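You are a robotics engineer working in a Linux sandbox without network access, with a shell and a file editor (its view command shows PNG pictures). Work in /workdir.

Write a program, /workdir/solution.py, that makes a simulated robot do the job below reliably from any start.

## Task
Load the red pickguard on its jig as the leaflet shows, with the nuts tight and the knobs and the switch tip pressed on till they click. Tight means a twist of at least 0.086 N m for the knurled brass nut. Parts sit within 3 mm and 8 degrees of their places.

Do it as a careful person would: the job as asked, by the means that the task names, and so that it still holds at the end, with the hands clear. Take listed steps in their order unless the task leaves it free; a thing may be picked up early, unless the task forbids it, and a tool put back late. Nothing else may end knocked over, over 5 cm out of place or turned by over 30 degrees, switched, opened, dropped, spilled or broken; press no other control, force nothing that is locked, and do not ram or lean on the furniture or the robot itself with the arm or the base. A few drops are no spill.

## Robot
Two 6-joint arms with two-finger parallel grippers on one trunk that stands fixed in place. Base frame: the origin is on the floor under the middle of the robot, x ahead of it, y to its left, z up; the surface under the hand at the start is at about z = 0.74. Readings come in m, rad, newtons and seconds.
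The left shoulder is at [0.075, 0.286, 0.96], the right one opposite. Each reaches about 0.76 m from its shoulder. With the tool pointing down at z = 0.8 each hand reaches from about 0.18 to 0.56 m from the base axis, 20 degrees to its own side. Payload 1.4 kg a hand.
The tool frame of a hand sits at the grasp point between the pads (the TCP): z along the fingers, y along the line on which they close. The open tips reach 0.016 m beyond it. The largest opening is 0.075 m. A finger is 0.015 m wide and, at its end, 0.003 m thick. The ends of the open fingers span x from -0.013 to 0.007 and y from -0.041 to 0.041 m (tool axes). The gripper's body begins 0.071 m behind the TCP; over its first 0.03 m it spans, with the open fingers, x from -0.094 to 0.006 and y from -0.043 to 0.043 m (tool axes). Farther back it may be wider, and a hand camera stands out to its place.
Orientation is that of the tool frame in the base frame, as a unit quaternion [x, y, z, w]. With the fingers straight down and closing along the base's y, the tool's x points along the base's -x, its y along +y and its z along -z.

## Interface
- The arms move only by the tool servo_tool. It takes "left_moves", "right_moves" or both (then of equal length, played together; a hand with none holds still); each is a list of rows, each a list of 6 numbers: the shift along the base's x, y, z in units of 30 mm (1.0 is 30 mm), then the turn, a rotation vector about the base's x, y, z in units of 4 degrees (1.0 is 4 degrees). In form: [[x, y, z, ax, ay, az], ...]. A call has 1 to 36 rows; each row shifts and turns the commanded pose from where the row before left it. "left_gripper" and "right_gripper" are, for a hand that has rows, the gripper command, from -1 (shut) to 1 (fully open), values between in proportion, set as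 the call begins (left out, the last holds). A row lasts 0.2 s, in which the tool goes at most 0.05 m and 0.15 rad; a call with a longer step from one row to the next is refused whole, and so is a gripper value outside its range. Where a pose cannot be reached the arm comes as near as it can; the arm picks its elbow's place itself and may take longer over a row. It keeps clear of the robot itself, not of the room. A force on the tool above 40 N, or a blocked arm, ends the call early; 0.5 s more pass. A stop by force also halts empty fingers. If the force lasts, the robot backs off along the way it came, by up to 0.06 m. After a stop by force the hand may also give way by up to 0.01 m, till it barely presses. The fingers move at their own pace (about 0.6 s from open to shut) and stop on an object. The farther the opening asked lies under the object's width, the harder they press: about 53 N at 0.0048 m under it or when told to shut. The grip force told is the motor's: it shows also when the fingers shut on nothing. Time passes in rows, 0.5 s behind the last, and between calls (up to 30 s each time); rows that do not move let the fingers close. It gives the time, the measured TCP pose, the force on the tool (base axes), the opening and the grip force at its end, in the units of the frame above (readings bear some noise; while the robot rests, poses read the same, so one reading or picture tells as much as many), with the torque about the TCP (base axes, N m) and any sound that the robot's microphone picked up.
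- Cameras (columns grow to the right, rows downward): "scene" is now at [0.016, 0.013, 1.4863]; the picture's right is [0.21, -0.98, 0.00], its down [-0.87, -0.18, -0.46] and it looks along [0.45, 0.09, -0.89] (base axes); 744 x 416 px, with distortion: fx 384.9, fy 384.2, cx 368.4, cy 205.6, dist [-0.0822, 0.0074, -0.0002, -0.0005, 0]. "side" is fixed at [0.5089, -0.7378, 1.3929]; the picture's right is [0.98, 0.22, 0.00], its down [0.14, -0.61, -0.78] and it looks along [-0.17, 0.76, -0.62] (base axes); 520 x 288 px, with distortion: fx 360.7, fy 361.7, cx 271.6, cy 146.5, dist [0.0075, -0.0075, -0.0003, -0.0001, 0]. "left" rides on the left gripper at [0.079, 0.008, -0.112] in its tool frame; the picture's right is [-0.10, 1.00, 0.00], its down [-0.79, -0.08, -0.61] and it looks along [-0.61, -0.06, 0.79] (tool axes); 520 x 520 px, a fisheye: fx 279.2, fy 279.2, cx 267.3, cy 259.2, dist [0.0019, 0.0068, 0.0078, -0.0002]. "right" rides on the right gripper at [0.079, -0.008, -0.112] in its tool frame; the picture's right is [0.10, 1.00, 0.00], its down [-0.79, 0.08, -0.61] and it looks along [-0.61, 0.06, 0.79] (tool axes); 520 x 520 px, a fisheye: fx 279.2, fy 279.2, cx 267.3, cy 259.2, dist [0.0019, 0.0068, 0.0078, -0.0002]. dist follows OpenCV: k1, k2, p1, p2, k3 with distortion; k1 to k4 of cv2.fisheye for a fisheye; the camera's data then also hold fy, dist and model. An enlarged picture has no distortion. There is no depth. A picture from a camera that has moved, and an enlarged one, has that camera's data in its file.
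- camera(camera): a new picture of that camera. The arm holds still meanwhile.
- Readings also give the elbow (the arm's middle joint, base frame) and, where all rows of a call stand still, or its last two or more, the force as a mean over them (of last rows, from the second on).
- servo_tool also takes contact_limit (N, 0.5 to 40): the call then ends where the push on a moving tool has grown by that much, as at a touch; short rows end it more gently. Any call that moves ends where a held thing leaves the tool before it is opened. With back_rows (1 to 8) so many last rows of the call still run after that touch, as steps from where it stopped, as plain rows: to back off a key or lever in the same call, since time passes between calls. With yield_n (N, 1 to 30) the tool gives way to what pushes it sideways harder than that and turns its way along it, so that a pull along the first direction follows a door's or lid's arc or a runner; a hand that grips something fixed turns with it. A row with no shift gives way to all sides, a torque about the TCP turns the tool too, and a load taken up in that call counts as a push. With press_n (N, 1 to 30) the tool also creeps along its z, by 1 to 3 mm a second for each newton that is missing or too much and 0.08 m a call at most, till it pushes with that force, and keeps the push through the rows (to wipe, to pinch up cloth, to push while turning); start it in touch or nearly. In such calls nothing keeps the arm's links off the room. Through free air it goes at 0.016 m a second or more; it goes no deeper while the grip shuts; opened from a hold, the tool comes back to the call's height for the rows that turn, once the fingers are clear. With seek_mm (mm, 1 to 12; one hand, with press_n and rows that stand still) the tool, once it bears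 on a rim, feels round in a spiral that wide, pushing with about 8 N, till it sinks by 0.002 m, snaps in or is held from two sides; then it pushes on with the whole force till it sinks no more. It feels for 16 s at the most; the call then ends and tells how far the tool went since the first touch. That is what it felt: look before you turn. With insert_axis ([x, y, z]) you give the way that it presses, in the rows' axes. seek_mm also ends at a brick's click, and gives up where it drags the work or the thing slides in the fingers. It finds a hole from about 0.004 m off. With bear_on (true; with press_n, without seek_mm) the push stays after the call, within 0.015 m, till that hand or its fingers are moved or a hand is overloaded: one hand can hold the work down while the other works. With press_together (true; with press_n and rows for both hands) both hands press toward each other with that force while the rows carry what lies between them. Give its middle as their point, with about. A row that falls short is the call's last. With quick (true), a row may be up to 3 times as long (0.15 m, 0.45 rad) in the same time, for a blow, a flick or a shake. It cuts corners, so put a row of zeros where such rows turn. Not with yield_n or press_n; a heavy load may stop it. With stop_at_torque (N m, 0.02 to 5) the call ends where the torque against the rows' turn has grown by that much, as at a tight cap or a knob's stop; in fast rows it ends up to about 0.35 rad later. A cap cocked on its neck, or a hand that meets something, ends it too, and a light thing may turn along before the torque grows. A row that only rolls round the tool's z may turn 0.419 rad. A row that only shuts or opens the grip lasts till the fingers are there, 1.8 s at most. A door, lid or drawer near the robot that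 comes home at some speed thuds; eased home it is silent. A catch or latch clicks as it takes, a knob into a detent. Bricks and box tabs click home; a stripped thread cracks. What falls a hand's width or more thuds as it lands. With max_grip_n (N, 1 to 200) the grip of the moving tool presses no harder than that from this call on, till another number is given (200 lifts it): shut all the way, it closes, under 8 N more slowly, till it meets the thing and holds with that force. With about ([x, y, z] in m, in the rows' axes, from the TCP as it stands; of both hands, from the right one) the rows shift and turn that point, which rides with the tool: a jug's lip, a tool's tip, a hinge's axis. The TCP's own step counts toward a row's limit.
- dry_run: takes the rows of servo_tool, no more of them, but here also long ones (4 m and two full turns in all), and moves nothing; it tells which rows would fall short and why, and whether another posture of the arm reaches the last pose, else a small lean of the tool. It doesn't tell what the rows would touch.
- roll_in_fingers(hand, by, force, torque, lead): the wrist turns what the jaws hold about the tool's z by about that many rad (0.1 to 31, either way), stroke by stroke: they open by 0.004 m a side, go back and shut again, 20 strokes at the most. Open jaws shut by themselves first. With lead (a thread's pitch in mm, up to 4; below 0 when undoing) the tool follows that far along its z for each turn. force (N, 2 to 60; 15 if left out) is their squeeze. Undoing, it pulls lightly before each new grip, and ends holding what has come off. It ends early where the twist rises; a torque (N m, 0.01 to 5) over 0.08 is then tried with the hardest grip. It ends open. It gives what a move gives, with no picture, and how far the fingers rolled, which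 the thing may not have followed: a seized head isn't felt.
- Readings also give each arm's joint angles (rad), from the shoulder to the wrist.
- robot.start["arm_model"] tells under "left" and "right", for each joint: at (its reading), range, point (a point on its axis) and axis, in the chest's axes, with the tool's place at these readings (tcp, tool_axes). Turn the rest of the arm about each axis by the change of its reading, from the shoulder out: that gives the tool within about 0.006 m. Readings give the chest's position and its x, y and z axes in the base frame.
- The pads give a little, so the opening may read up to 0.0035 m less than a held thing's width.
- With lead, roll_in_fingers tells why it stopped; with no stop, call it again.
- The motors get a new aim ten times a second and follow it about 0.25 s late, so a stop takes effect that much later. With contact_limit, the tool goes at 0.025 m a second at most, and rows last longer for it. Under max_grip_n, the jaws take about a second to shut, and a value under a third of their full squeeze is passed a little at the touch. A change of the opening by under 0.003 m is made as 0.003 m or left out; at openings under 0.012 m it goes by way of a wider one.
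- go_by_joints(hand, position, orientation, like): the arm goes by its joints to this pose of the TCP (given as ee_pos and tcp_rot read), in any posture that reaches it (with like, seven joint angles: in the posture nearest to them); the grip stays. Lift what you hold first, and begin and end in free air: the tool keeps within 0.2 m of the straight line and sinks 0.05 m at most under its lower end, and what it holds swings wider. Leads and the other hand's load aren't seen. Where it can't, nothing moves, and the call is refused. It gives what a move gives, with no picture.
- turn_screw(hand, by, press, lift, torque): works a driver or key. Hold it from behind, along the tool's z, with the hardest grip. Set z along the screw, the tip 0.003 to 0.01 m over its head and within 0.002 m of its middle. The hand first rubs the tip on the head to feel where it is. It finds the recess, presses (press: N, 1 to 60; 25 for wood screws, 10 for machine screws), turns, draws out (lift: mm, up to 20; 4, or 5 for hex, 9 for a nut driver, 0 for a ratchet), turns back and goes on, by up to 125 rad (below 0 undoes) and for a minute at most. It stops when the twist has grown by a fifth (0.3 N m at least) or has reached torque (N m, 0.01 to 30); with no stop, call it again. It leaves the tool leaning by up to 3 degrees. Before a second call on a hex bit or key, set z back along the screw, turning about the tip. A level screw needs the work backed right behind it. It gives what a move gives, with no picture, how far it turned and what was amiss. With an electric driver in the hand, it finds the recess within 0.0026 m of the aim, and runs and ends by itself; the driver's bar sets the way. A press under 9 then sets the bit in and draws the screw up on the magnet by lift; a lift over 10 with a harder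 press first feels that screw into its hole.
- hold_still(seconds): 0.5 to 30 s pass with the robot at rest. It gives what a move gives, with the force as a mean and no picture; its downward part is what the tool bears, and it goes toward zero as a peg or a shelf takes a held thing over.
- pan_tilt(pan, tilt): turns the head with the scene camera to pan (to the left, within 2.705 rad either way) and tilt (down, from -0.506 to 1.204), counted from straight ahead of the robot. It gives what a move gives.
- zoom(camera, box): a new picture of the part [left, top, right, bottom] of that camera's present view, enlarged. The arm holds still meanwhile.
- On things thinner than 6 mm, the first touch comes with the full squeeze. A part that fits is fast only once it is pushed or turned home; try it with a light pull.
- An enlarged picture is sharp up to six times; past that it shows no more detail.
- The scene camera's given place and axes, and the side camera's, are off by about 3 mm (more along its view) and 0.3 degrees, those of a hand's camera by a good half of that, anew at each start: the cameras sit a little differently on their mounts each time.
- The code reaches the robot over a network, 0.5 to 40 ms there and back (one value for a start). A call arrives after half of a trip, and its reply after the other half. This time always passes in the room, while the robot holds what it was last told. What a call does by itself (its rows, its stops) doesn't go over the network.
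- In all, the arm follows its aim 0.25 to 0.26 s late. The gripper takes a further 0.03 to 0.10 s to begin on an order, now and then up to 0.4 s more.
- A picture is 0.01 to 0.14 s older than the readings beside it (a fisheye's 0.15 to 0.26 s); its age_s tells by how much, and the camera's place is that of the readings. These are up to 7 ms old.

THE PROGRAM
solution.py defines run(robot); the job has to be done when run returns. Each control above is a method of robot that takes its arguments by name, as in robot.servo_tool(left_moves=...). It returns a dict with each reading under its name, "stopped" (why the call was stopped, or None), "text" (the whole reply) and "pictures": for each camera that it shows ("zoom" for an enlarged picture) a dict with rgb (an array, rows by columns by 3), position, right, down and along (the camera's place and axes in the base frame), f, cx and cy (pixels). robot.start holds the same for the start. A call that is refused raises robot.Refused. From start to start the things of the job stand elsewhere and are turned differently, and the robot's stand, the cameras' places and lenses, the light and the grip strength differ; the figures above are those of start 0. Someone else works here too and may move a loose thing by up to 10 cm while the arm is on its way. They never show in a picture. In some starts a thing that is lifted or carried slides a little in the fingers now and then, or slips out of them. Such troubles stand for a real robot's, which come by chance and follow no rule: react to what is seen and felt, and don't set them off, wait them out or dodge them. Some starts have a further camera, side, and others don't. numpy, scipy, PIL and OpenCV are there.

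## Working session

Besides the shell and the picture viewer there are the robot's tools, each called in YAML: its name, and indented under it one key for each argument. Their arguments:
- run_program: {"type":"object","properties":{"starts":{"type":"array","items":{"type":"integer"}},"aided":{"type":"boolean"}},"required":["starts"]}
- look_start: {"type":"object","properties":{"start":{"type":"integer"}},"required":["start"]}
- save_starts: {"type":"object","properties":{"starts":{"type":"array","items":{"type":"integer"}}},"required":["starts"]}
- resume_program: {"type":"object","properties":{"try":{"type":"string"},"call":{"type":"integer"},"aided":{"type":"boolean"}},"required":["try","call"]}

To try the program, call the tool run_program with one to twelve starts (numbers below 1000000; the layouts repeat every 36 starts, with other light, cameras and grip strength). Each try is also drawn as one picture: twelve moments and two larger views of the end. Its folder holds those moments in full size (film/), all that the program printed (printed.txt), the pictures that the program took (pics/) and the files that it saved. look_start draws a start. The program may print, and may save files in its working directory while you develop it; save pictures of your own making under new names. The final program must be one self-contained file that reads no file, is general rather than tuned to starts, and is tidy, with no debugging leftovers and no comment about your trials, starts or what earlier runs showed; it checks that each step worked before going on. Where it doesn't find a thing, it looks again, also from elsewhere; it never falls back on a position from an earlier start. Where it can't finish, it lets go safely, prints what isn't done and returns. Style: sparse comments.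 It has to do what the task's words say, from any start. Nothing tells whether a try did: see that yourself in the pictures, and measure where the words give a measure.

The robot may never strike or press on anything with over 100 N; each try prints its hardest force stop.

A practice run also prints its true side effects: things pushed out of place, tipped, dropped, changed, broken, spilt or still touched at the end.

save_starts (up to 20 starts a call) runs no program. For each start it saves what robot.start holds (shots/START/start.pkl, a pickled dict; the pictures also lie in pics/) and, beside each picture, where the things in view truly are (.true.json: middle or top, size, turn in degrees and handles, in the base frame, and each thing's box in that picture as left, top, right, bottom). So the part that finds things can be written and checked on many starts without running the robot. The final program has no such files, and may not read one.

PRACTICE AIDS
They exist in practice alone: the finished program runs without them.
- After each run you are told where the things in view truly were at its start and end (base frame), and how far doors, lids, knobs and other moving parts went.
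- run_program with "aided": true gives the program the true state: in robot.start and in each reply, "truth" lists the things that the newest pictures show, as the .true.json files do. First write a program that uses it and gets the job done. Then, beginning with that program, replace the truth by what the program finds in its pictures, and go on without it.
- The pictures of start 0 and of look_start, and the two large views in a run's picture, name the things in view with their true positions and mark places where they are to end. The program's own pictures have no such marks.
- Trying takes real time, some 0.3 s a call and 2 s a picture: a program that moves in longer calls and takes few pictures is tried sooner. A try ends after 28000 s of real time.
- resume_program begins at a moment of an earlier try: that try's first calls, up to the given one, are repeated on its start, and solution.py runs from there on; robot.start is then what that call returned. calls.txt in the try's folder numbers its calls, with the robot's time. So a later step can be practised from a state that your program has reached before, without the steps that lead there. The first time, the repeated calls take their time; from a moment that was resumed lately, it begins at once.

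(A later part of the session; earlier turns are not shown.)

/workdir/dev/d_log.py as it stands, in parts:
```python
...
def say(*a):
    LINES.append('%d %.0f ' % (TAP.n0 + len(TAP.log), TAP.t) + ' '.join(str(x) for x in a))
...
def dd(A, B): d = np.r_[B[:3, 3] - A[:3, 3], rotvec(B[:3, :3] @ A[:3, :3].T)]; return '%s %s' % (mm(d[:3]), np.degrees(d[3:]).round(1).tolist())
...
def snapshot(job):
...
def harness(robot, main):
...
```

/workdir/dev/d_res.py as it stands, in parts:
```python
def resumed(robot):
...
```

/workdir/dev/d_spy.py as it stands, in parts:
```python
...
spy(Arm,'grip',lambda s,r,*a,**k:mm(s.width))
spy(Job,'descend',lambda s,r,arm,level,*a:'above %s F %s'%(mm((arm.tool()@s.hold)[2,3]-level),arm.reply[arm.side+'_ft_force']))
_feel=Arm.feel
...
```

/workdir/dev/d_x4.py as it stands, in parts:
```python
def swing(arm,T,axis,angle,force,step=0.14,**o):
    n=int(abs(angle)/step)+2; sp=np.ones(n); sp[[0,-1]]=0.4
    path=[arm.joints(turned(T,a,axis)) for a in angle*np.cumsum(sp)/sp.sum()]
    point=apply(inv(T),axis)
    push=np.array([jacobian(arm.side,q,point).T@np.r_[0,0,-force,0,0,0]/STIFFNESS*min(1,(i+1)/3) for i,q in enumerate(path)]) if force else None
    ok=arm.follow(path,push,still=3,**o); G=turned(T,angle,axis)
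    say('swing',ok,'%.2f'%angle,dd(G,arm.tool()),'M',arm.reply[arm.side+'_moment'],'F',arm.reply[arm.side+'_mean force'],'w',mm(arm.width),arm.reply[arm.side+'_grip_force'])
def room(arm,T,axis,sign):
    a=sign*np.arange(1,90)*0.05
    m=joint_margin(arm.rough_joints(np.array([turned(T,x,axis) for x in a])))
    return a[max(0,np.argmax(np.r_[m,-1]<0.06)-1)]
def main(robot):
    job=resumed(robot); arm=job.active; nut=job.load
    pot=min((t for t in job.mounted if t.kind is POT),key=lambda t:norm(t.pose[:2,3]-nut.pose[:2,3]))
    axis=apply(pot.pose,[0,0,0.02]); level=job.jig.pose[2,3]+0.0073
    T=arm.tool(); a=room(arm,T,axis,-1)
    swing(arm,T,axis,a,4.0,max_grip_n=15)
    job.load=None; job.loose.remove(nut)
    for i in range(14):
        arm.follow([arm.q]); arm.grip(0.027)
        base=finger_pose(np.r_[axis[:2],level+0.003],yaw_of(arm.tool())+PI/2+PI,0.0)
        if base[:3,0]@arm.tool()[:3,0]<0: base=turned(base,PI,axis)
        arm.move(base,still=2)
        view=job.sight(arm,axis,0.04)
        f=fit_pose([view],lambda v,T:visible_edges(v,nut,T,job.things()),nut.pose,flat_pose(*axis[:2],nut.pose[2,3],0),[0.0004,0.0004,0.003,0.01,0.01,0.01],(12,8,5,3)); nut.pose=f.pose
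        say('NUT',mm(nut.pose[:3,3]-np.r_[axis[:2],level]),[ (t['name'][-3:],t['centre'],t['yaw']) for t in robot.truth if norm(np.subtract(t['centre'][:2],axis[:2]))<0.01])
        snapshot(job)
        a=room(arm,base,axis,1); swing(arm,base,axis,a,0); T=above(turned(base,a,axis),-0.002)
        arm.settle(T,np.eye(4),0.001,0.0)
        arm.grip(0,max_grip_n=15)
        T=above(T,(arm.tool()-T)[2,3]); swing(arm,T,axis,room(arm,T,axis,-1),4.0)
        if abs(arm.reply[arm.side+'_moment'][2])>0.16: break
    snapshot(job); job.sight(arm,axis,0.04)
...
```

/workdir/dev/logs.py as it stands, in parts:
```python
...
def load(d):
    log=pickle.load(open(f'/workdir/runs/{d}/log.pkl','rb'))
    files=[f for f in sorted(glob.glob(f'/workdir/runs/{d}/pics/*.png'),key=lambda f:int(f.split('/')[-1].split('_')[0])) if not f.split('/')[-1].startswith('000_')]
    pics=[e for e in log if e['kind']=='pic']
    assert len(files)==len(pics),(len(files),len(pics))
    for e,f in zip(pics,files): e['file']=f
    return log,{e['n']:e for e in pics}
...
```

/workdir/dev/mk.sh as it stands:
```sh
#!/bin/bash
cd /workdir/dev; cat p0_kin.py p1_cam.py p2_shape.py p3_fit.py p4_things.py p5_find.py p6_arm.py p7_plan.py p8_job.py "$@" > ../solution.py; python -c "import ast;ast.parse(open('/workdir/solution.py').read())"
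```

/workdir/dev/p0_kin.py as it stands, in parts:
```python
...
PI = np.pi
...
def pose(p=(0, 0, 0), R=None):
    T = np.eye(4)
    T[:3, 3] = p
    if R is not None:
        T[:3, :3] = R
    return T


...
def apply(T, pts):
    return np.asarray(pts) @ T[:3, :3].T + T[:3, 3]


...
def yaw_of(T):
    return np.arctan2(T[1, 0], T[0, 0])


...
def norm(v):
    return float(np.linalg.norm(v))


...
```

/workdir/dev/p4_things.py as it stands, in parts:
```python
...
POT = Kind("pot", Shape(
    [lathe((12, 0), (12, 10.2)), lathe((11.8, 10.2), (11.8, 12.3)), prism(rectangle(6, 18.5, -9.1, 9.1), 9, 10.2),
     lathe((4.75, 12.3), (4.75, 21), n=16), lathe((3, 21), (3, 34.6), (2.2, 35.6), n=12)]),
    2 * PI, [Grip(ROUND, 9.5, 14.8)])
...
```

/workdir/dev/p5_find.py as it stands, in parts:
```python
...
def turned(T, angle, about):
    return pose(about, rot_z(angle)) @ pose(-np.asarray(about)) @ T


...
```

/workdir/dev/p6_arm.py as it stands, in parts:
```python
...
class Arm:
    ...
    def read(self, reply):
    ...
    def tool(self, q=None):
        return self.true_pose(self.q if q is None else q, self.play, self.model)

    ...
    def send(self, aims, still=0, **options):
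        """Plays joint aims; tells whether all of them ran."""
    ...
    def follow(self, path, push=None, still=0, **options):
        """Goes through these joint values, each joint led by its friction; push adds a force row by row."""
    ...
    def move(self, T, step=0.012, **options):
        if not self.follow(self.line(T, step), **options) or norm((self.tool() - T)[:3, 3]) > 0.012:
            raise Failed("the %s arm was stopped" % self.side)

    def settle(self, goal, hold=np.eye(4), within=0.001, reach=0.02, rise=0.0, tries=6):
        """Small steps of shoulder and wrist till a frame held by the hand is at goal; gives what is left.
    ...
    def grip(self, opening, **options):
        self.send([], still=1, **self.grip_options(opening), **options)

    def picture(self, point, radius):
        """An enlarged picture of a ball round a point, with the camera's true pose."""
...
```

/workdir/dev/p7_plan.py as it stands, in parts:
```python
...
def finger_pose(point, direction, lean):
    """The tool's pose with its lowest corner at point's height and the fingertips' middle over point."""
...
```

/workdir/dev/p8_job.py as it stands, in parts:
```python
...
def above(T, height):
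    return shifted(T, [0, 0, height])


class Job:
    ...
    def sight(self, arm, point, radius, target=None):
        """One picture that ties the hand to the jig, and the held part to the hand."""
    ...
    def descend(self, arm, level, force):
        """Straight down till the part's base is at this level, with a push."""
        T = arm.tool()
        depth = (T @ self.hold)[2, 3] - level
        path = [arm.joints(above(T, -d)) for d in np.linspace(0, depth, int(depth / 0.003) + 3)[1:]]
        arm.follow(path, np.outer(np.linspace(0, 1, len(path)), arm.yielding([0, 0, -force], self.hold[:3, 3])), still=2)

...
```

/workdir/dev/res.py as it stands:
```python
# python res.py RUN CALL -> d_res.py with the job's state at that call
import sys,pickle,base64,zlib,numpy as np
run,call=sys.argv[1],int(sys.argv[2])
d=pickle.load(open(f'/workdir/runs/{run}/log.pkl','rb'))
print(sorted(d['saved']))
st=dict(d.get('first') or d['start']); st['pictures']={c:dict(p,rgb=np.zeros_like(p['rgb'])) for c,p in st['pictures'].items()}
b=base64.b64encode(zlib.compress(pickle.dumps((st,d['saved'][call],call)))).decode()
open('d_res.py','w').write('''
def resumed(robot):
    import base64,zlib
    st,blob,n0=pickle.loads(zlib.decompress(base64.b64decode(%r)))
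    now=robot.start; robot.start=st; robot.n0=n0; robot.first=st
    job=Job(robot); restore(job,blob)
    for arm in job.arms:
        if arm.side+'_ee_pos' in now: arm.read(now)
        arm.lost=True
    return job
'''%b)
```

View /workdir/pics/a.png

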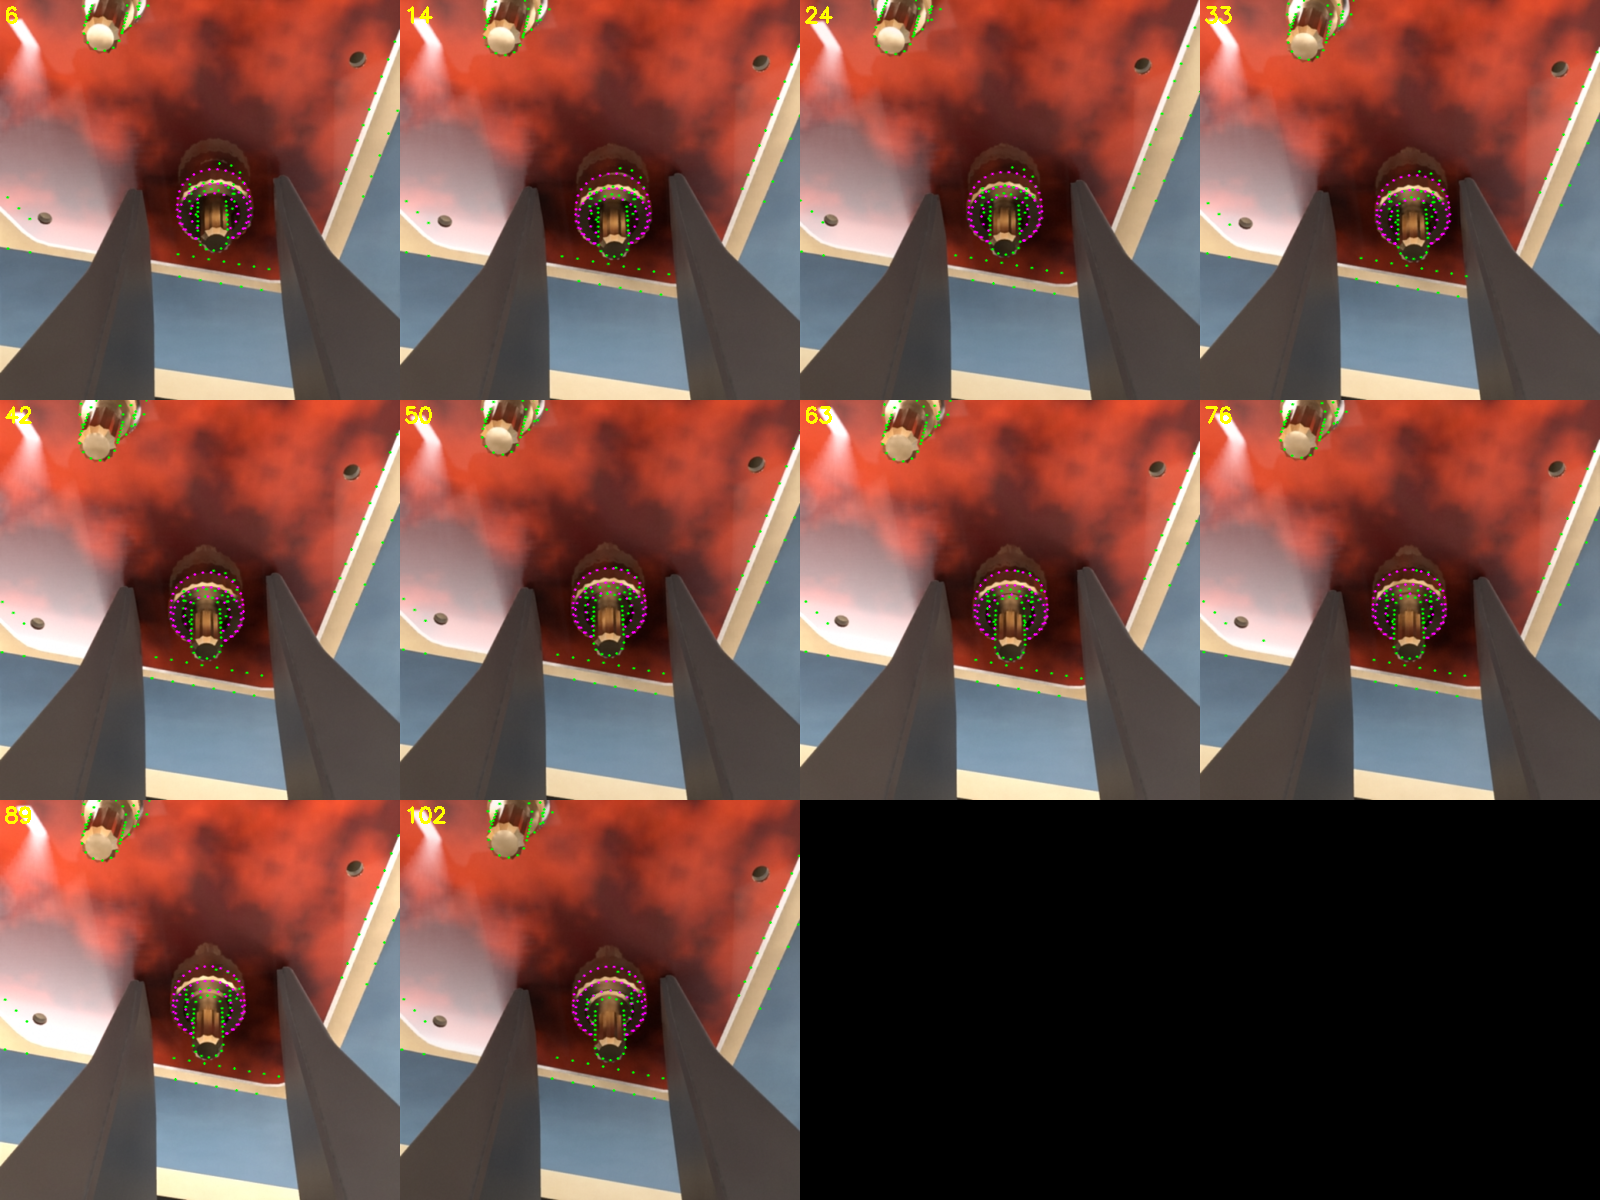

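```bash
cd /workdir/dev; python - <<'E'
import pickle
d=pickle.load(open('/workdir/runs/020_start10/log.pkl','rb'))
for n,k,r in d['log'][-2:]: print({k:v for k,v in r.items() if k.startswith('left')})
E
python res.py 020_start10 634
python - <<'E'
s=open('/workdir/dev/d_x4.py').read()
open('/workdir/dev/d_sw.py','w').write(s[:s.index('def main')].replace("arm.reply[arm.side+'_mean force']","arm.reply[arm.side+'_ft_force']"))
E
cat > d_x5.py <<'E'
def mom(arm,n=4):
    M=[]
    for i in range(n): arm.send([],still=1); M.append(arm.reply[arm.side+'_moment'][2])
    return M
def main(robot):
    job=resumed(robot); arm=job.active
    pot=min((t for t in job.mounted if t.kind is POT),key=lambda t:t.pose[0,3])
    axis=apply(pot.pose,[0,0,0.02]); level=job.jig.pose[2,3]+0.0073
    def tr():
        arm.picture(axis,0.03); return [ (t['name'][-3:],t['centre'],t['yaw']) for t in robot.truth if norm(np.subtract(t['centre'][:2],axis[:2]))<0.01]
    for force in (15,15,25,60):
        base=finger_pose(np.r_[axis[:2],level+0.003],yaw_of(arm.tool())+PI/2+PI,0.0)
        if base[:3,0]@arm.tool()[:3,0]<0: base=turned(base,PI,axis)
        arm.move(base,still=2)
        a=room(arm,base,axis,1); swing(arm,base,axis,a,0); T=above(turned(base,a,axis),-0.0025)
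        arm.settle(T,np.eye(4),0.001,0.0,tries=3); job.sight(arm,axis,0.04)
        arm.grip(0,max_grip_n=force); say('force',force,tr())
        T=above(T,(arm.tool()-T)[2,3]); high=0
        for i in range(8):
            swing(arm,T,axis,-0.5,4.0); T=turned(T,-0.5,axis); M=mom(arm); say('   M %.3f'%np.mean(M),M,tr())
            high+=np.mean(M)>0.12
            if high>=2: break
        arm.follow([arm.q]); arm.grip(0.027); snapshot(job)
def run(robot): harness(robot,main)
E
./mk.sh d_log.py d_spy.py d_truth.py d_res.py d_sw.py d_x5.py
```

```text
{'left_ee_pos': [0.3033, 0.0588, 0.7956], 'left_tcp_rot': [-0.607, 0.794, 0.001, -0.019], 'left_ft_force': [-1.8, 0.4, 2.1], 'left_mean force': [-0.46, 0.4, 1.09], 'left_moment': [-0.01, -0.03, -0.03], 'left_width': 0.0148, 'left_grip_force': 12.7, 'left_joint angles': [0.644, 0.447, 0.0, 2.07, 0.637, 1.534, 1.948], 'left_elbow': [0.1669, 0.2191, 1.1981], "left joints allow a turn about the tool's z of": [4.189, 0.0]}
{'left_ee_pos': [0.3051, 0.0434, 0.7968], 'left_tcp_rot': [0.794, 0.607, -0.034, 0.011], 'left_ft_force': [0.2, 0.3, 1.0], 'left_moment': [0.04, 0.01, 0.0], 'left_width': 0.0, 'left_grip_force': 14.7, 'left_joint angles': [0.878, 0.583, 0.0, 1.822, 0.717, 1.501, -0.956], 'left_elbow': [0.1661, 0.173, 1.1799], "left joints allow a turn about the tool's z of": [1.047, -3.142]}
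[538, 546, 556, 565, 574, 582, 595, 608, 621, 634]
```

resume_program:
  try: "020_start10"
  call: 634
  aided: true

```text
start 10: the program ran to its end; ended at 987 s after 62 calls; force stops 0; side effects: guard nut2 is still touched; picture: runs/021_start10/film.png
truly, at the start (base frame, m): red pickguard middle [0.425, 0.381, 0.763], turned -80.0 degrees; bare single coil middle [0.681, -0.147, 0.749], turned 119.0 degrees; cream coil cover middle [0.349, -0.023, 0.749], turned -91.0 degrees; new potentiometer middle [0.235, 0.182, 0.758], turned -163.0 degrees; bare single coil middle [0.533, -0.027, 0.749], turned 140.0 degrees; cream coil cover middle [0.479, -0.181, 0.749], turned -115.0 degrees; new potentiometer middle [0.384, -0.244, 0.758], turned -165.0 degrees; bare single coil middle [0.42, -0.051, 0.749], turned -86.0 degrees; cream coil cover middle [0.326, -0.167, 0.749], turned 3.0 degrees; new potentiometer middle [0.361, -0.091, 0.758], turned -169.0 degrees; green blade switch middle [0.225, 0.262, 0.763], turned 119.0 degrees; knurled brass nut middle [0.23, 0.0, 0.742], turned 102.0 degrees; chrome dome knob middle [0.237, -0.245, 0.749], turned -85.0 degrees; knurled brass nut middle [0.238, -0.201, 0.742], turned 57.0 degrees; chrome dome knob middle [0.577, -0.119, 0.749], turned -116.0 degrees; knurled brass nut middle [0.312, -0.11, 0.742], turned 170.0 degrees
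truly, at the end (base frame, m): red pickguard middle [0.422, 0.134, 0.778], turned -90.0 degrees; bare single coil middle [0.385, 0.169, 0.771], turned 80.0 degrees; cream coil cover middle [0.446, 0.169, 0.774], turned 90.0 degrees; new potentiometer middle [0.385, 0.092, 0.78], turned -90.0 degrees; bare single coil middle [0.445, 0.169, 0.771], turned 89.0 degrees; cream coil cover middle [0.386, 0.169, 0.774], turned -100.0 degrees; new potentiometer middle [0.305, 0.057, 0.781], turned -93.0 degrees; bare single coil middle [0.505, 0.168, 0.771], turned 89.0 degrees; cream coil cover middle [0.505, 0.168, 0.774], turned -91.0 degrees; new potentiometer middle [0.34, 0.082, 0.78], turned -90.0 degrees; green blade switch middle [0.437, 0.076, 0.769], turned 40.0 degrees; knurled brass nut middle [0.23, 0.0, 0.742], turned 102.0 degrees; chrome dome knob middle [0.237, -0.245, 0.749], turned -85.0 degrees; knurled brass nut middle [0.238, -0.201, 0.742], turned 57.0 degrees; chrome dome knob middle [0.577, -0.119, 0.749], turned -116.0 degrees; knurled brass nut middle [0.305, 0.061, 0.782], turned -154.0 degrees
696 987 CRASH Traceback (most recent call last):
  File "solution.py", line 1403, in harness
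    try: main(TAP)
         ~~~~^^^^^
  File "solution.py", line 1489, in main
    arm.move(base,still=2)
    ~~~~~~~~^^^^^^^^^^^^^^
  File "solution.py", line 1373, in g
    n = len(TAP.log); r = f(s, *a, **k); say('  ', name, '(%d)' % (len(TAP.log) - n), text(s, r, *a, **k)); return r
                          ~^^^^^^^^^^^^
  File "solution.py", line 750, in move
    raise Failed("the %s arm was stopped" % self.side)
<run_path>.Failed: the left arm was stopped

696 987 real 108 cpu 1
```

```bash
cd /workdir/dev; cut -c1-230 ../runs/021_start10/trace.txt | grep -v "fit \|sight" | head -34; python - <<'E'
import pickle,subprocess
d=pickle.load(open('/workdir/runs/021_start10/log.pkl','rb'))
p=[str(i+1) for i,(n,k,r) in enumerate(d['log']) if r['pictures']]
subprocess.run(['python','fake.py','021_start10','5','320']+p[-10:])
E
```

```text
636 930    move (2) [-0.2, 0.9, -0.6] [0.1, 0.0, 0.1]
637 938 swing True 4.15 [1.0, 2.4, 0.5] [0.0, -0.0, 0.2] M [0.01, -0.01, -0.02] F [0.4, -0.8, 0.4] w 27.3 0.0
640 940    settle (3) err 0.4 at [0.4, -0.1, 1.5] [-1.1, 0.7, 0.2]
643 943    grip (1) 15.1
644 943 force 15 [('ter', [0.305, 0.057, 0.78], -94.0), ('nut', [0.306, 0.06, 0.781], -114.0)]
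645 945 swing True -0.50 [-0.2, 0.3, -0.8] [0.3, -0.2, 0.1] M [0.03, 0.0, 0.08] F [-1.4, 1.1, 4.2] w 14.6 10.6
650 948    M 0.095 [0.1, 0.09, 0.1, 0.09] [('ter', [0.305, 0.057, 0.78], -94.0), ('nut', [0.306, 0.06, 0.781], -127.0)]
651 950 swing True -0.50 [3.0, 0.5, -0.6] [0.2, -0.3, -0.1] M [-0.05, 0.01, 0.03] F [0.5, 0.9, 4.4] w 15.1 13.6
656 953    M 0.045 [0.06, 0.02, 0.05, 0.05] [('ter', [0.305, 0.057, 0.78], -94.0), ('nut', [0.306, 0.06, 0.781], -132.0)]
657 955 swing True -0.50 [3.1, -0.2, -0.7] [-0.3, -0.5, 0.7] M [0.02, -0.02, 0.07] F [-0.4, 1.4, 2.9] w 14.6 9.9
662 958    M 0.062 [0.04, 0.07, 0.09, 0.05] [('ter', [0.305, 0.057, 0.78], -94.0), ('nut', [0.306, 0.06, 0.781], -139.0)]
663 960 swing True -0.50 [4.2, -2.2, -0.7] [-0.5, -0.5, 1.0] M [0.03, -0.01, 0.08] F [0.0, -0.2, 3.6] w 15.1 13.8
668 963    M 0.100 [0.09, 0.1, 0.11, 0.1] [('ter', [0.305, 0.057, 0.78], -94.0), ('nut', [0.306, 0.06, 0.781], -154.0)]
669 965 ! servo_tool stopped in row 8 (left hand): the held thing left the tool; the commanded pose is now the measured one
669 965 swing False -0.50 [5.2, -10.5, -0.5] [-2.5, -1.4, -0.8] M [0.02, 0.03, 0.02] F [0.1, -0.9, 2.2] w 0.5 0.0
675 969    M 0.013 [0.01, 0.01, 0.01, 0.02] [('ter', [0.305, 0.057, 0.78], -94.0), ('nut', [0.305, 0.06, 0.781], -154.0)]
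676 971 swing True -0.50 [3.9, -11.4, -0.1] [-2.9, -0.6, -0.6] M [0.01, 0.05, 0.0] F [0.5, -2.4, 2.3] w 0.5 0.0
681 974    M 0.010 [0.0, 0.01, 0.04, -0.01] [('ter', [0.305, 0.057, 0.78], -93.0), ('nut', [0.305, 0.06, 0.781], -154.0)]
682 976 swing True -0.50 [1.6, -10.9, -0.4] [-2.6, -0.0, -0.8] M [0.0, 0.04, 0.0] F [0.2, -2.1, 2.4] w 0.5 0.0
687 979    M 0.002 [0.03, -0.02, 0.03, -0.03] [('ter', [0.305, 0.057, 0.78], -93.0), ('nut', [0.305, 0.06, 0.781], -154.0)]
688 981 swing True -0.50 [-1.0, -9.7, -0.4] [-2.4, 0.6, -0.8] M [0.03, 0.03, 0.01] F [-0.3, -2.9, 2.6] w 0.5 0.1
693 984    M 0.013 [0.0, 0.0, 0.0, 0.05] [('ter', [0.305, 0.057, 0.78], -93.0), ('nut', [0.305, 0.06, 0.781], -154.0)]
695 985    grip (1) 26.5
696 987 CRASH Traceback (most recent call last):
  File "solution.py", line 1403, in harness
    try: main(TAP)
         ~~~~^^^^^
  File "solution.py", line 1489, in main
    arm.move(base,still=2)
    ~~~~~~~~^^^^^^^^^^^^^^
  File "solution.py", line 1373, in g
    n = len(TAP.log); r = f(s, *a, **k); say('  ', name, '(%d)' % (len(TAP.log) - n), text(s, r, *a, **k)); return r
                          ~^^^^^^^^^^^^
  File "solution.py", line 750, in move
```

View /workdir/pics/a.png

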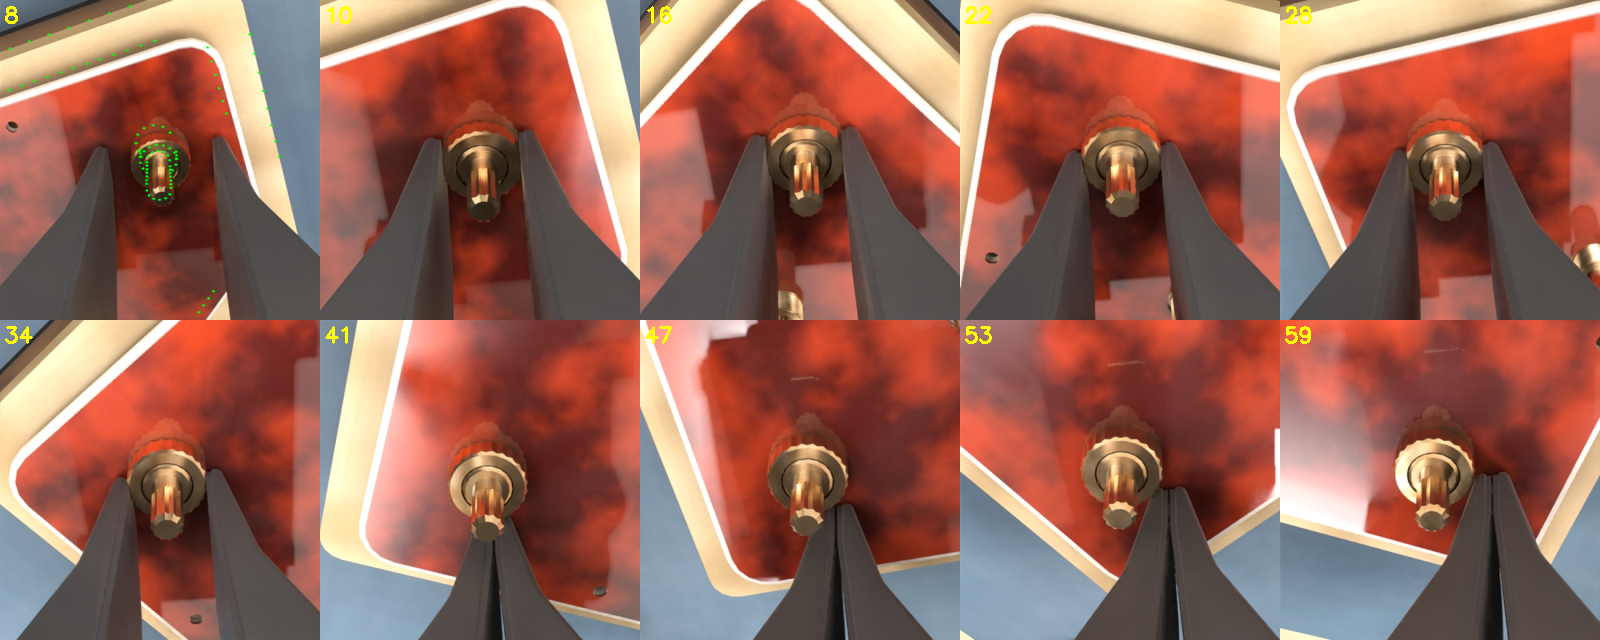

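```bash
cd /workdir/dev; python - <<'E'
s=open('/workdir/dev/d_x5.py').read()
s=s.replace("for force in (15,15,25,60):","for force in (200,200):").replace("range(8):","range(12):").replace("-0.5,4.0); T=turned(T,-0.5,axis)","-0.2,4.0); T=turned(T,-0.2,axis)").replace("high+=np.mean(M)>0.12","high+=2*(arm.width<0.012 or norm((arm.tool()-T)[:2,3])>0.004)")
s=s.replace("        arm.follow([arm.q]); arm.grip(0.027); snapshot(job)","        if arm.width<0.012: return\n        arm.follow([arm.q]); arm.grip(0.027); snapshot(job)")
open('/workdir/dev/d_x5.py','w').write(s)
E
./mk.sh d_log.py d_spy.py d_truth.py d_res.py d_sw.py d_x5.py
```

```text
(no output)
```

resume_program:
  try: "020_start10"
  call: 634
  aided: true

```text
start 10: the program ran to its end; ended at 1066 s after 167 calls; force stops 0; side effects: none; picture: runs/022_start10/film.png
truly, at the start (base frame, m): red pickguard middle [0.425, 0.381, 0.763], turned -80.0 degrees; bare single coil middle [0.681, -0.147, 0.749], turned 119.0 degrees; cream coil cover middle [0.349, -0.023, 0.749], turned -91.0 degrees; new potentiometer middle [0.235, 0.182, 0.758], turned -163.0 degrees; bare single coil middle [0.533, -0.027, 0.749], turned 140.0 degrees; cream coil cover middle [0.479, -0.181, 0.749], turned -115.0 degrees; new potentiometer middle [0.384, -0.244, 0.758], turned -165.0 degrees; bare single coil middle [0.42, -0.051, 0.749], turned -86.0 degrees; cream coil cover middle [0.326, -0.167, 0.749], turned 3.0 degrees; new potentiometer middle [0.361, -0.091, 0.758], turned -169.0 degrees; green blade switch middle [0.225, 0.262, 0.763], turned 119.0 degrees; knurled brass nut middle [0.23, 0.0, 0.742], turned 102.0 degrees; chrome dome knob middle [0.237, -0.245, 0.749],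 turned -85.0 degrees; knurled brass nut middle [0.238, -0.201, 0.742], turned 57.0 degrees; chrome dome knob middle [0.577, -0.119, 0.749], turned -116.0 degrees; knurled brass nut middle [0.312, -0.11, 0.742], turned 170.0 degrees
truly, at the end (base frame, m): red pickguard middle [0.423, 0.133, 0.777], turned -90.0 degrees; bare single coil middle [0.385, 0.169, 0.771], turned 80.0 degrees; cream coil cover middle [0.446, 0.168, 0.774], turned 90.0 degrees; new potentiometer middle [0.385, 0.092, 0.78], turned -90.0 degrees; cream coil cover middle [0.386, 0.169, 0.774], turned -100.0 degrees; new potentiometer middle [0.305, 0.057, 0.78], turned -94.0 degrees; cream coil cover middle [0.506, 0.168, 0.774], turned -90.0 degrees; new potentiometer middle [0.34, 0.082, 0.78], turned -90.0 degrees; green blade switch middle [0.437, 0.076, 0.769], turned 40.0 degrees; knurled brass nut middle [0.23, 0.0, 0.742], turned 102.0 degrees; chrome dome knob middle [0.237, -0.245, 0.749], turned -85.0 degrees; knurled brass nut middle [0.238, -0.201, 0.742], turned 57.0 degrees; chrome dome knob middle [0.577, -0.119, 0.749], turned -116.0 degrees; knurled brass nut middle [0.306, 0.06, 0.781], turned 52.0 degrees; chrome dome knob middle [0.212, -0.106, 0.749], turned 29.0 degrees; cream switch tip middle [0.234, 0.314, 0.746], turned -79.0 degrees
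801 1066 real 315 cpu 1
```

```bash
cd /workdir/dev; cut -c1-230 ../runs/022_start10/trace.txt | grep -v "fit \|sight" | sed 's/\[(.ter., \[0.305, 0.057, 0.78\], /[/' | head -64; python - <<'E'
import pickle,subprocess
d=pickle.load(open('/workdir/runs/022_start10/log.pkl','rb'))
p=[str(i+1) for i,(n,k,r) in enumerate(d['log']) if r['pictures']]
subprocess.run(['python','fake.py','022_start10','5','320']+p[1::3][:10])
E
```

```text
636 930    move (2) [-0.8, 1.1, -1.0] [-0.0, 0.1, 0.0]
637 938 swing True 4.15 [1.3, 2.1, 0.8] [-0.2, -0.2, 0.1] M [0.0, -0.03, 0.02] F [1.2, -1.2, -0.5] w 27.3 0.1
640 940    settle (3) err 0.7 at [0.7, 0.0, 1.6] [-0.9, 0.3, 0.2]
643 942    grip (1) 14.6
644 942 force 200 [-94.0), ('nut', [0.305, 0.06, 0.781], -114.0)]
645 944 swing True -0.20 [0.4, 0.5, -0.7] [0.0, 0.0, 0.4] M [-0.04, 0.01, 0.05] F [-0.2, -0.3, 2.7] w 13.8 53.2
650 947    M 0.050 [0.03, 0.06, 0.02, 0.09] [-94.0), ('nut', [0.306, 0.06, 0.781], -116.0)]
651 948 swing True -0.20 [0.4, 0.2, -0.7] [0.2, 0.1, 0.5] M [-0.01, -0.06, 0.01] F [0.1, -0.2, 3.5] w 13.8 52.8
656 951    M 0.068 [0.07, 0.04, 0.06, 0.1] [-94.0), ('nut', [0.306, 0.06, 0.781], -126.0)]
657 953 swing True -0.20 [0.2, 0.4, -0.5] [0.0, 0.0, 0.4] M [0.07, 0.02, 0.07] F [0.0, -0.7, 2.6] w 13.8 53.1
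662 956    M 0.080 [0.08, 0.09, 0.08, 0.07] [-94.0), ('nut', [0.306, 0.06, 0.781], -137.0)]
663 958 swing True -0.20 [0.1, 0.3, -0.8] [0.0, 0.1, 1.1] M [0.15, 0.05, 0.11] F [-0.7, -0.5, 3.1] w 13.8 52.9
668 960    M 0.122 [0.12, 0.14, 0.12, 0.11] [-94.0), ('nut', [0.306, 0.06, 0.781], -147.0)]
669 962 swing True -0.20 [0.3, -0.1, -0.8] [0.1, 0.3, 1.3] M [0.02, -0.19, 0.29] F [-2.0, 1.0, 5.4] w 13.8 52.9
674 965    M 0.138 [0.17, 0.16, 0.13, 0.09] [-94.0), ('nut', [0.306, 0.06, 0.781], -158.0)]
675 967 swing True -0.20 [0.7, 0.0, -0.8] [0.2, 0.3, 1.8] M [-0.05, 0.0, 0.27] F [-0.7, 0.8, 3.0] w 13.8 53.4
680 970    M 0.165 [0.19, 0.16, 0.17, 0.14] [-94.0), ('nut', [0.306, 0.06, 0.781], -169.0)]
681 971 swing True -0.20 [0.1, -0.2, -1.0] [-0.0, 0.3, 1.8] M [0.13, -0.07, 0.23] F [-1.1, -0.8, 3.5] w 13.8 52.9
686 974    M 0.195 [0.21, 0.21, 0.16, 0.2] [-94.0), ('nut', [0.306, 0.06, 0.781], -179.0)]
687 976 swing True -0.20 [0.2, 0.0, -0.9] [0.1, 0.2, 2.1] M [-0.07, -0.02, 0.32] F [-0.4, 0.7, 2.4] w 13.8 52.9
692 979    M 0.237 [0.27, 0.25, 0.23, 0.2] [-94.0), ('nut', [0.306, 0.06, 0.781], 170.0)]
693 980 swing True -0.20 [0.2, -0.1, -1.0] [0.2, 0.3, 2.6] M [0.05, -0.07, 0.36] F [-0.2, 0.0, 2.4] w 14.0 52.3
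698 983    M 0.265 [0.29, 0.28, 0.26, 0.23] [-94.0), ('nut', [0.306, 0.06, 0.781], 160.0)]
699 985 swing True -0.20 [0.7, 0.4, -1.0] [-0.1, 0.0, 1.2] M [0.08, 0.07, 0.16] F [-0.9, 0.0, 3.1] w 14.0 53.4
704 988    M 0.105 [0.12, 0.1, 0.08, 0.12] [-94.0), ('nut', [0.306, 0.06, 0.781], 148.0)]
705 990 swing True -0.20 [0.1, 0.6, -1.0] [-0.2, -0.2, 2.0] M [0.08, 0.08, 0.3] F [1.1, -1.2, 1.3] w 14.6 53.4
710 993    M 0.232 [0.26, 0.22, 0.25, 0.2] [-94.0), ('nut', [0.306, 0.06, 0.781], 144.0)]
711 994 swing True -0.20 [1.1, 0.3, -1.2] [-0.3, -0.3, 1.3] M [0.01, 0.04, 0.15] F [-0.3, -0.3, 2.0] w 14.8 53.0
716 997    M 0.128 [0.12, 0.14, 0.13, 0.12] [-94.0), ('nut', [0.306, 0.06, 0.781], 143.0)]
718 999    grip (1) 26.8
719 1000    move (1) [0.6, 0.2, 0.6] [0.0, -0.0, 0.1]
720 1005 swing True 2.40 [1.2, 2.1, 0.4] [-0.1, -0.1, 0.0] M [-0.02, -0.02, -0.02] F [0.6, 0.0, -1.4] w 26.8 0.1
723 1007    settle (3) err 0.9 at [0.9, 0.2, 1.2] [-0.8, 0.3, 0.1]
726 1009    grip (1) 14.8
727 1009 force 200 [-94.0), ('nut', [0.306, 0.06, 0.781], 143.0)]
728 1011 swing True -0.20 [0.3, 0.6, -0.6] [0.0, 0.0, 0.8] M [-0.03, 0.0, 0.1] F [-1.2, -0.4, 4.0] w 14.6 53.2
733 1014    M 0.100 [0.12, 0.1, 0.06, 0.12] [-94.0), ('nut', [0.306, 0.06, 0.781], 143.0)]
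734 1015 swing True -0.20 [0.0, 0.5, -0.4] [-0.2, -0.3, 0.3] M [0.0, -0.01, 0.07] F [-1.4, -0.5, 2.7] w 13.8 52.7
739 1018    M 0.070 [0.03, 0.08, 0.1, 0.07] [-94.0), ('nut', [0.306, 0.06, 0.781], 143.0)]
740 1020 swing True -0.20 [0.1, 0.2, -0.4] [0.1, 0.2, 0.8] M [-0.01, -0.13, 0.14] F [-0.3, -0.4, 2.6] w 13.8 53.3
745 1023    M 0.110 [0.12, 0.11, 0.13, 0.08] [-94.0), ('nut', [0.306, 0.06, 0.781], 135.0)]
746 1025 swing True -0.20 [0.1, 0.4, -0.5] [0.1, 0.1, 1.2] M [-0.02, -0.15, 0.19] F [-1.3, 0.3, 3.2] w 13.8 53.0
751 1028    M 0.105 [0.14, 0.1, 0.09, 0.09] [-94.0), ('nut', [0.306, 0.06, 0.781], 124.0)]
752 1029 swing True -0.20 [0.2, 0.6, -0.6] [0.3, 0.3, 1.0] M [-0.02, -0.14, 0.19] F [-1.5, 0.1, 3.6] w 13.8 52.4
757 1032    M 0.133 [0.16, 0.15, 0.1, 0.12] [-94.0), ('nut', [0.306, 0.06, 0.781], 113.0)]
758 1034 swing True -0.20 [0.0, 0.6, -0.7] [0.2, 0.2, 1.5] M [0.05, -0.1, 0.19] F [-1.1, 0.6, 2.9] w 13.8 53.0
763 1037    M 0.140 [0.14, 0.12, 0.16, 0.14] [-94.0), ('nut', [0.306, 0.06, 0.781], 102.0)]
764 1038 swing True -0.20 [-0.2, 0.6, -0.7] [-0.0, 0.2, 1.5] M [0.18, 0.02, 0.23] F [-1.0, -0.6, 4.2] w 13.8 53.1
769 1041    M 0.122 [0.18, 0.07, 0.12, 0.12] [-94.0), ('nut', [0.306, 0.06, 0.781], 91.0)]
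770 1043 swing True -0.20 [0.3, 0.5, -0.7] [0.3, 0.3, 1.8] M [-0.05, -0.13, 0.27] F [-0.8, 0.5, 4.1] w 14.0 52.6
775 1046    M 0.145 [0.18, 0.15, 0.13, 0.12] [-94.0), ('nut', [0.306, 0.06, 0.781], 83.0)]
776 1048 swing True -0.20 [0.2, 0.6, -0.7] [0.1, 0.1, 1.9] M [0.09, 0.05, 0.23] F [-0.5, -0.2, 2.0] w 14.0 52.7
781 1050    M 0.168 [0.21, 0.16, 0.16, 0.14] [-94.0), ('nut', [0.306, 0.06, 0.781], 71.0)]
782 1052 swing True -0.20 [0.1, 0.5, -0.7] [0.1, 0.2, 1.8] M [0.02, -0.2, 0.25] F [-1.2, -0.4, 3.4] w 14.0 53.1
787 1055    M 0.177 [0.2, 0.18, 0.15, 0.18] [-94.0), ('nut', [0.306, 0.06, 0.781], 60.0)]
788 1057 swing True -0.20 [-0.5, 0.1, -0.7] [-0.2, 0.1, 2.1] M [0.09, -0.13, 0.25] F [-0.3, -1.7, 2.7] w 14.3 53.3
793 1060    M 0.193 [0.22, 0.21, 0.21, 0.13] [-94.0), ('nut', [0.306, 0.06, 0.781], 53.0)]
794 1061 swing True -0.20 [0.6, 0.3, -0.3] [-0.0, -0.0, 1.7] M [0.07, 0.01, 0.27] F [0.8, 0.3, 2.3] w 14.8 53.6
799 1064    M 0.258 [0.26, 0.27, 0.25, 0.25] [-94.0), ('nut', [0.306, 0.06, 0.781], 52.0)]
801 1066    grip (1) 26.8
801 1066 real 315 cpu 1
```

View /workdir/pics/a.png

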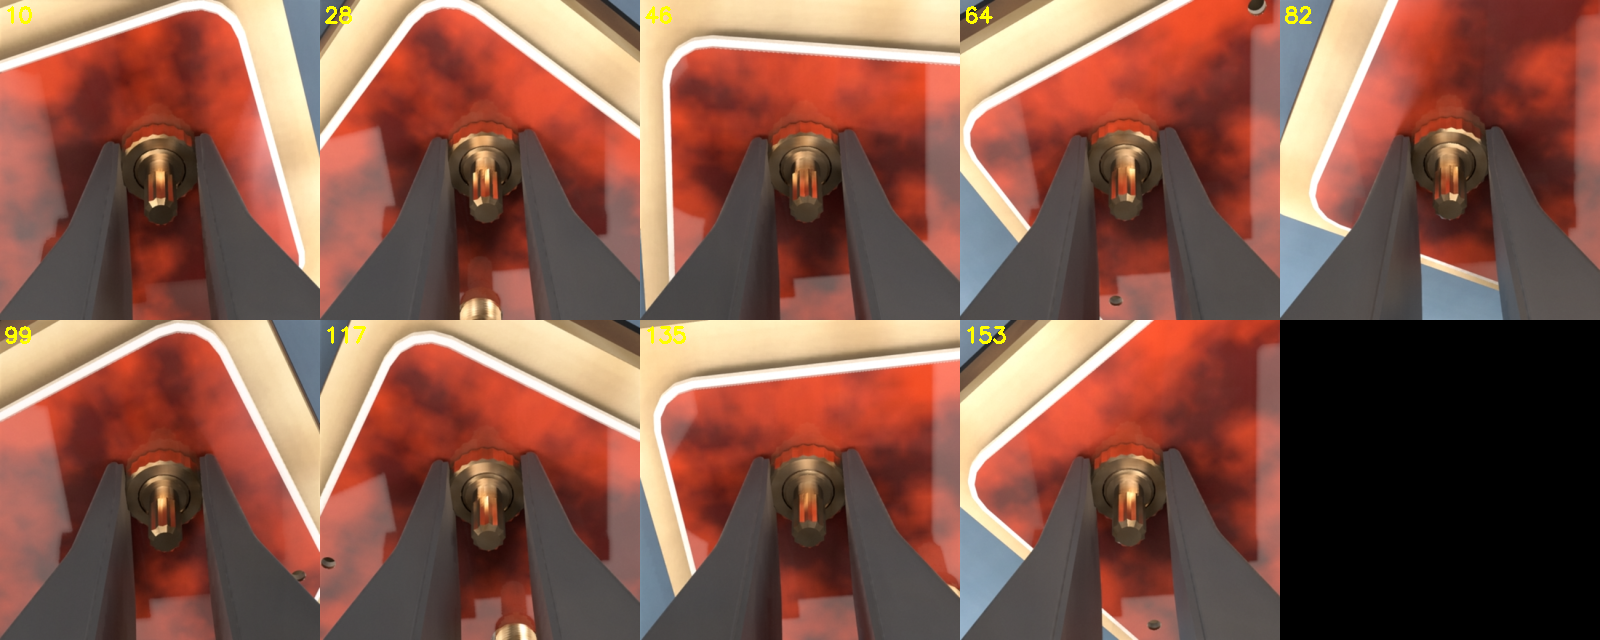

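```bash
cd /workdir/dev; python res.py 022_start10 801; cat > d_x5.py <<'E'
def main(robot):
    job=resumed(robot); arm=job.active
    pot=min((t for t in job.mounted if t.kind is POT),key=lambda t:t.pose[0,3])
    axis=apply(pot.pose,[0,0,0.02]); level=job.jig.pose[2,3]+0.0073
    def tr():
        arm.picture(axis,0.03); return [ (t['name'][-3:],t['centre'][2],t['yaw']) for t in robot.truth if norm(np.subtract(t['centre'][:2],axis[:2]))<0.01]
    def upright(h):
        base=finger_pose(np.r_[axis[:2],level+h],yaw_of(arm.tool())+PI/2+PI,0.0)
        return turned(base,PI,axis) if base[:3,0]@arm.tool()[:3,0]<0 else base
    base=upright(0.003); arm.move(base,still=2); job.sight(arm,axis,0.04)
    for i in range(3):
        job.hold=np.eye(4); job.descend(arm,upright(-0.001)[2,3],2.0*i); say('touch',dd(upright(0),arm.tool())); d=arm.drift; job.sight(arm,axis,0.04); say('seen',dd(upright(0),arm.tool())); arm.drift=d
        arm.move(base,still=2)
    for h,force,steps in ((0.003,0.01,[-0.3]*6+[0.3]*2+[-0.3]*2),(0.003,0.01,[-0.3]*10)):
        base=upright(0.003); arm.move(base,still=2)
        a=room(arm,base,axis,1); swing(arm,base,axis,a,0); T=above(turned(base,a,axis),h-0.003)
        job.sight(arm,axis,0.04); arm.settle(T,np.eye(4),0.0005,0.0,tries=5); job.sight(arm,axis,0.04)
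        arm.grip(0,max_grip_n=200); say('grip at',dd(upright(0),arm.tool()),tr())
        T=above(T,(arm.tool()-T)[2,3])
        for s in steps:
            swing(arm,T,axis,s,force); T=turned(T,s,axis); say('      ',tr())
            if arm.width<0.012: return
        arm.follow([arm.q]); arm.grip(0.027); snapshot(job)
def run(robot): harness(robot,main)
E
./mk.sh d_log.py d_spy.py d_truth.py d_res.py d_sw.py d_x5.py
```

```text
[718, 801]
```

resume_program:
  try: "022_start10"
  call: 801
  aided: true

```text
start 10: the program ran to its end; ended at 1141 s after 80 calls; force stops 0; side effects: none; picture: runs/023_start10/film.png
truly, at the start (base frame, m): red pickguard middle [0.425, 0.381, 0.763], turned -80.0 degrees; bare single coil middle [0.681, -0.147, 0.749], turned 119.0 degrees; cream coil cover middle [0.349, -0.023, 0.749], turned -91.0 degrees; new potentiometer middle [0.235, 0.182, 0.758], turned -163.0 degrees; bare single coil middle [0.533, -0.027, 0.749], turned 140.0 degrees; cream coil cover middle [0.479, -0.181, 0.749], turned -115.0 degrees; new potentiometer middle [0.384, -0.244, 0.758], turned -165.0 degrees; bare single coil middle [0.42, -0.051, 0.749], turned -86.0 degrees; cream coil cover middle [0.326, -0.167, 0.749], turned 3.0 degrees; new potentiometer middle [0.361, -0.091, 0.758], turned -169.0 degrees; green blade switch middle [0.225, 0.262, 0.763], turned 119.0 degrees; knurled brass nut middle [0.23, 0.0, 0.742], turned 102.0 degrees; chrome dome knob middle [0.237, -0.245, 0.749], turned -85.0 degrees; knurled brass nut middle [0.238, -0.201, 0.742], turned 57.0 degrees; chrome dome knob middle [0.577, -0.119, 0.749], turned -116.0 degrees; knurled brass nut middle [0.312, -0.11, 0.742], turned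 170.0 degrees
truly, at the end (base frame, m): red pickguard middle [0.422, 0.133, 0.777], turned -90.0 degrees; bare single coil middle [0.385, 0.169, 0.771], turned 80.0 degrees; cream coil cover middle [0.445, 0.168, 0.774], turned 89.0 degrees; new potentiometer middle [0.385, 0.092, 0.78], turned -90.0 degrees; cream coil cover middle [0.385, 0.169, 0.774], turned -100.0 degrees; new potentiometer middle [0.305, 0.057, 0.78], turned -94.0 degrees; cream coil cover middle [0.506, 0.168, 0.774], turned -90.0 degrees; new potentiometer middle [0.34, 0.082, 0.78], turned -89.0 degrees; green blade switch middle [0.437, 0.076, 0.769], turned 40.0 degrees; knurled brass nut middle [0.23, 0.0, 0.742], turned 102.0 degrees; chrome dome knob middle [0.237, -0.245, 0.749], turned -85.0 degrees; knurled brass nut middle [0.238, -0.201, 0.742], turned 57.0 degrees; chrome dome knob middle [0.577, -0.119, 0.749], turned -116.0 degrees; knurled brass nut middle [0.306, 0.06, 0.781], turned 45.0 degrees; chrome dome knob middle [0.212, -0.106, 0.749], turned 29.0 degrees; cream switch tip middle [0.234, 0.314, 0.746], turned -79.0 degrees
881 1141 real 166 cpu 1
```

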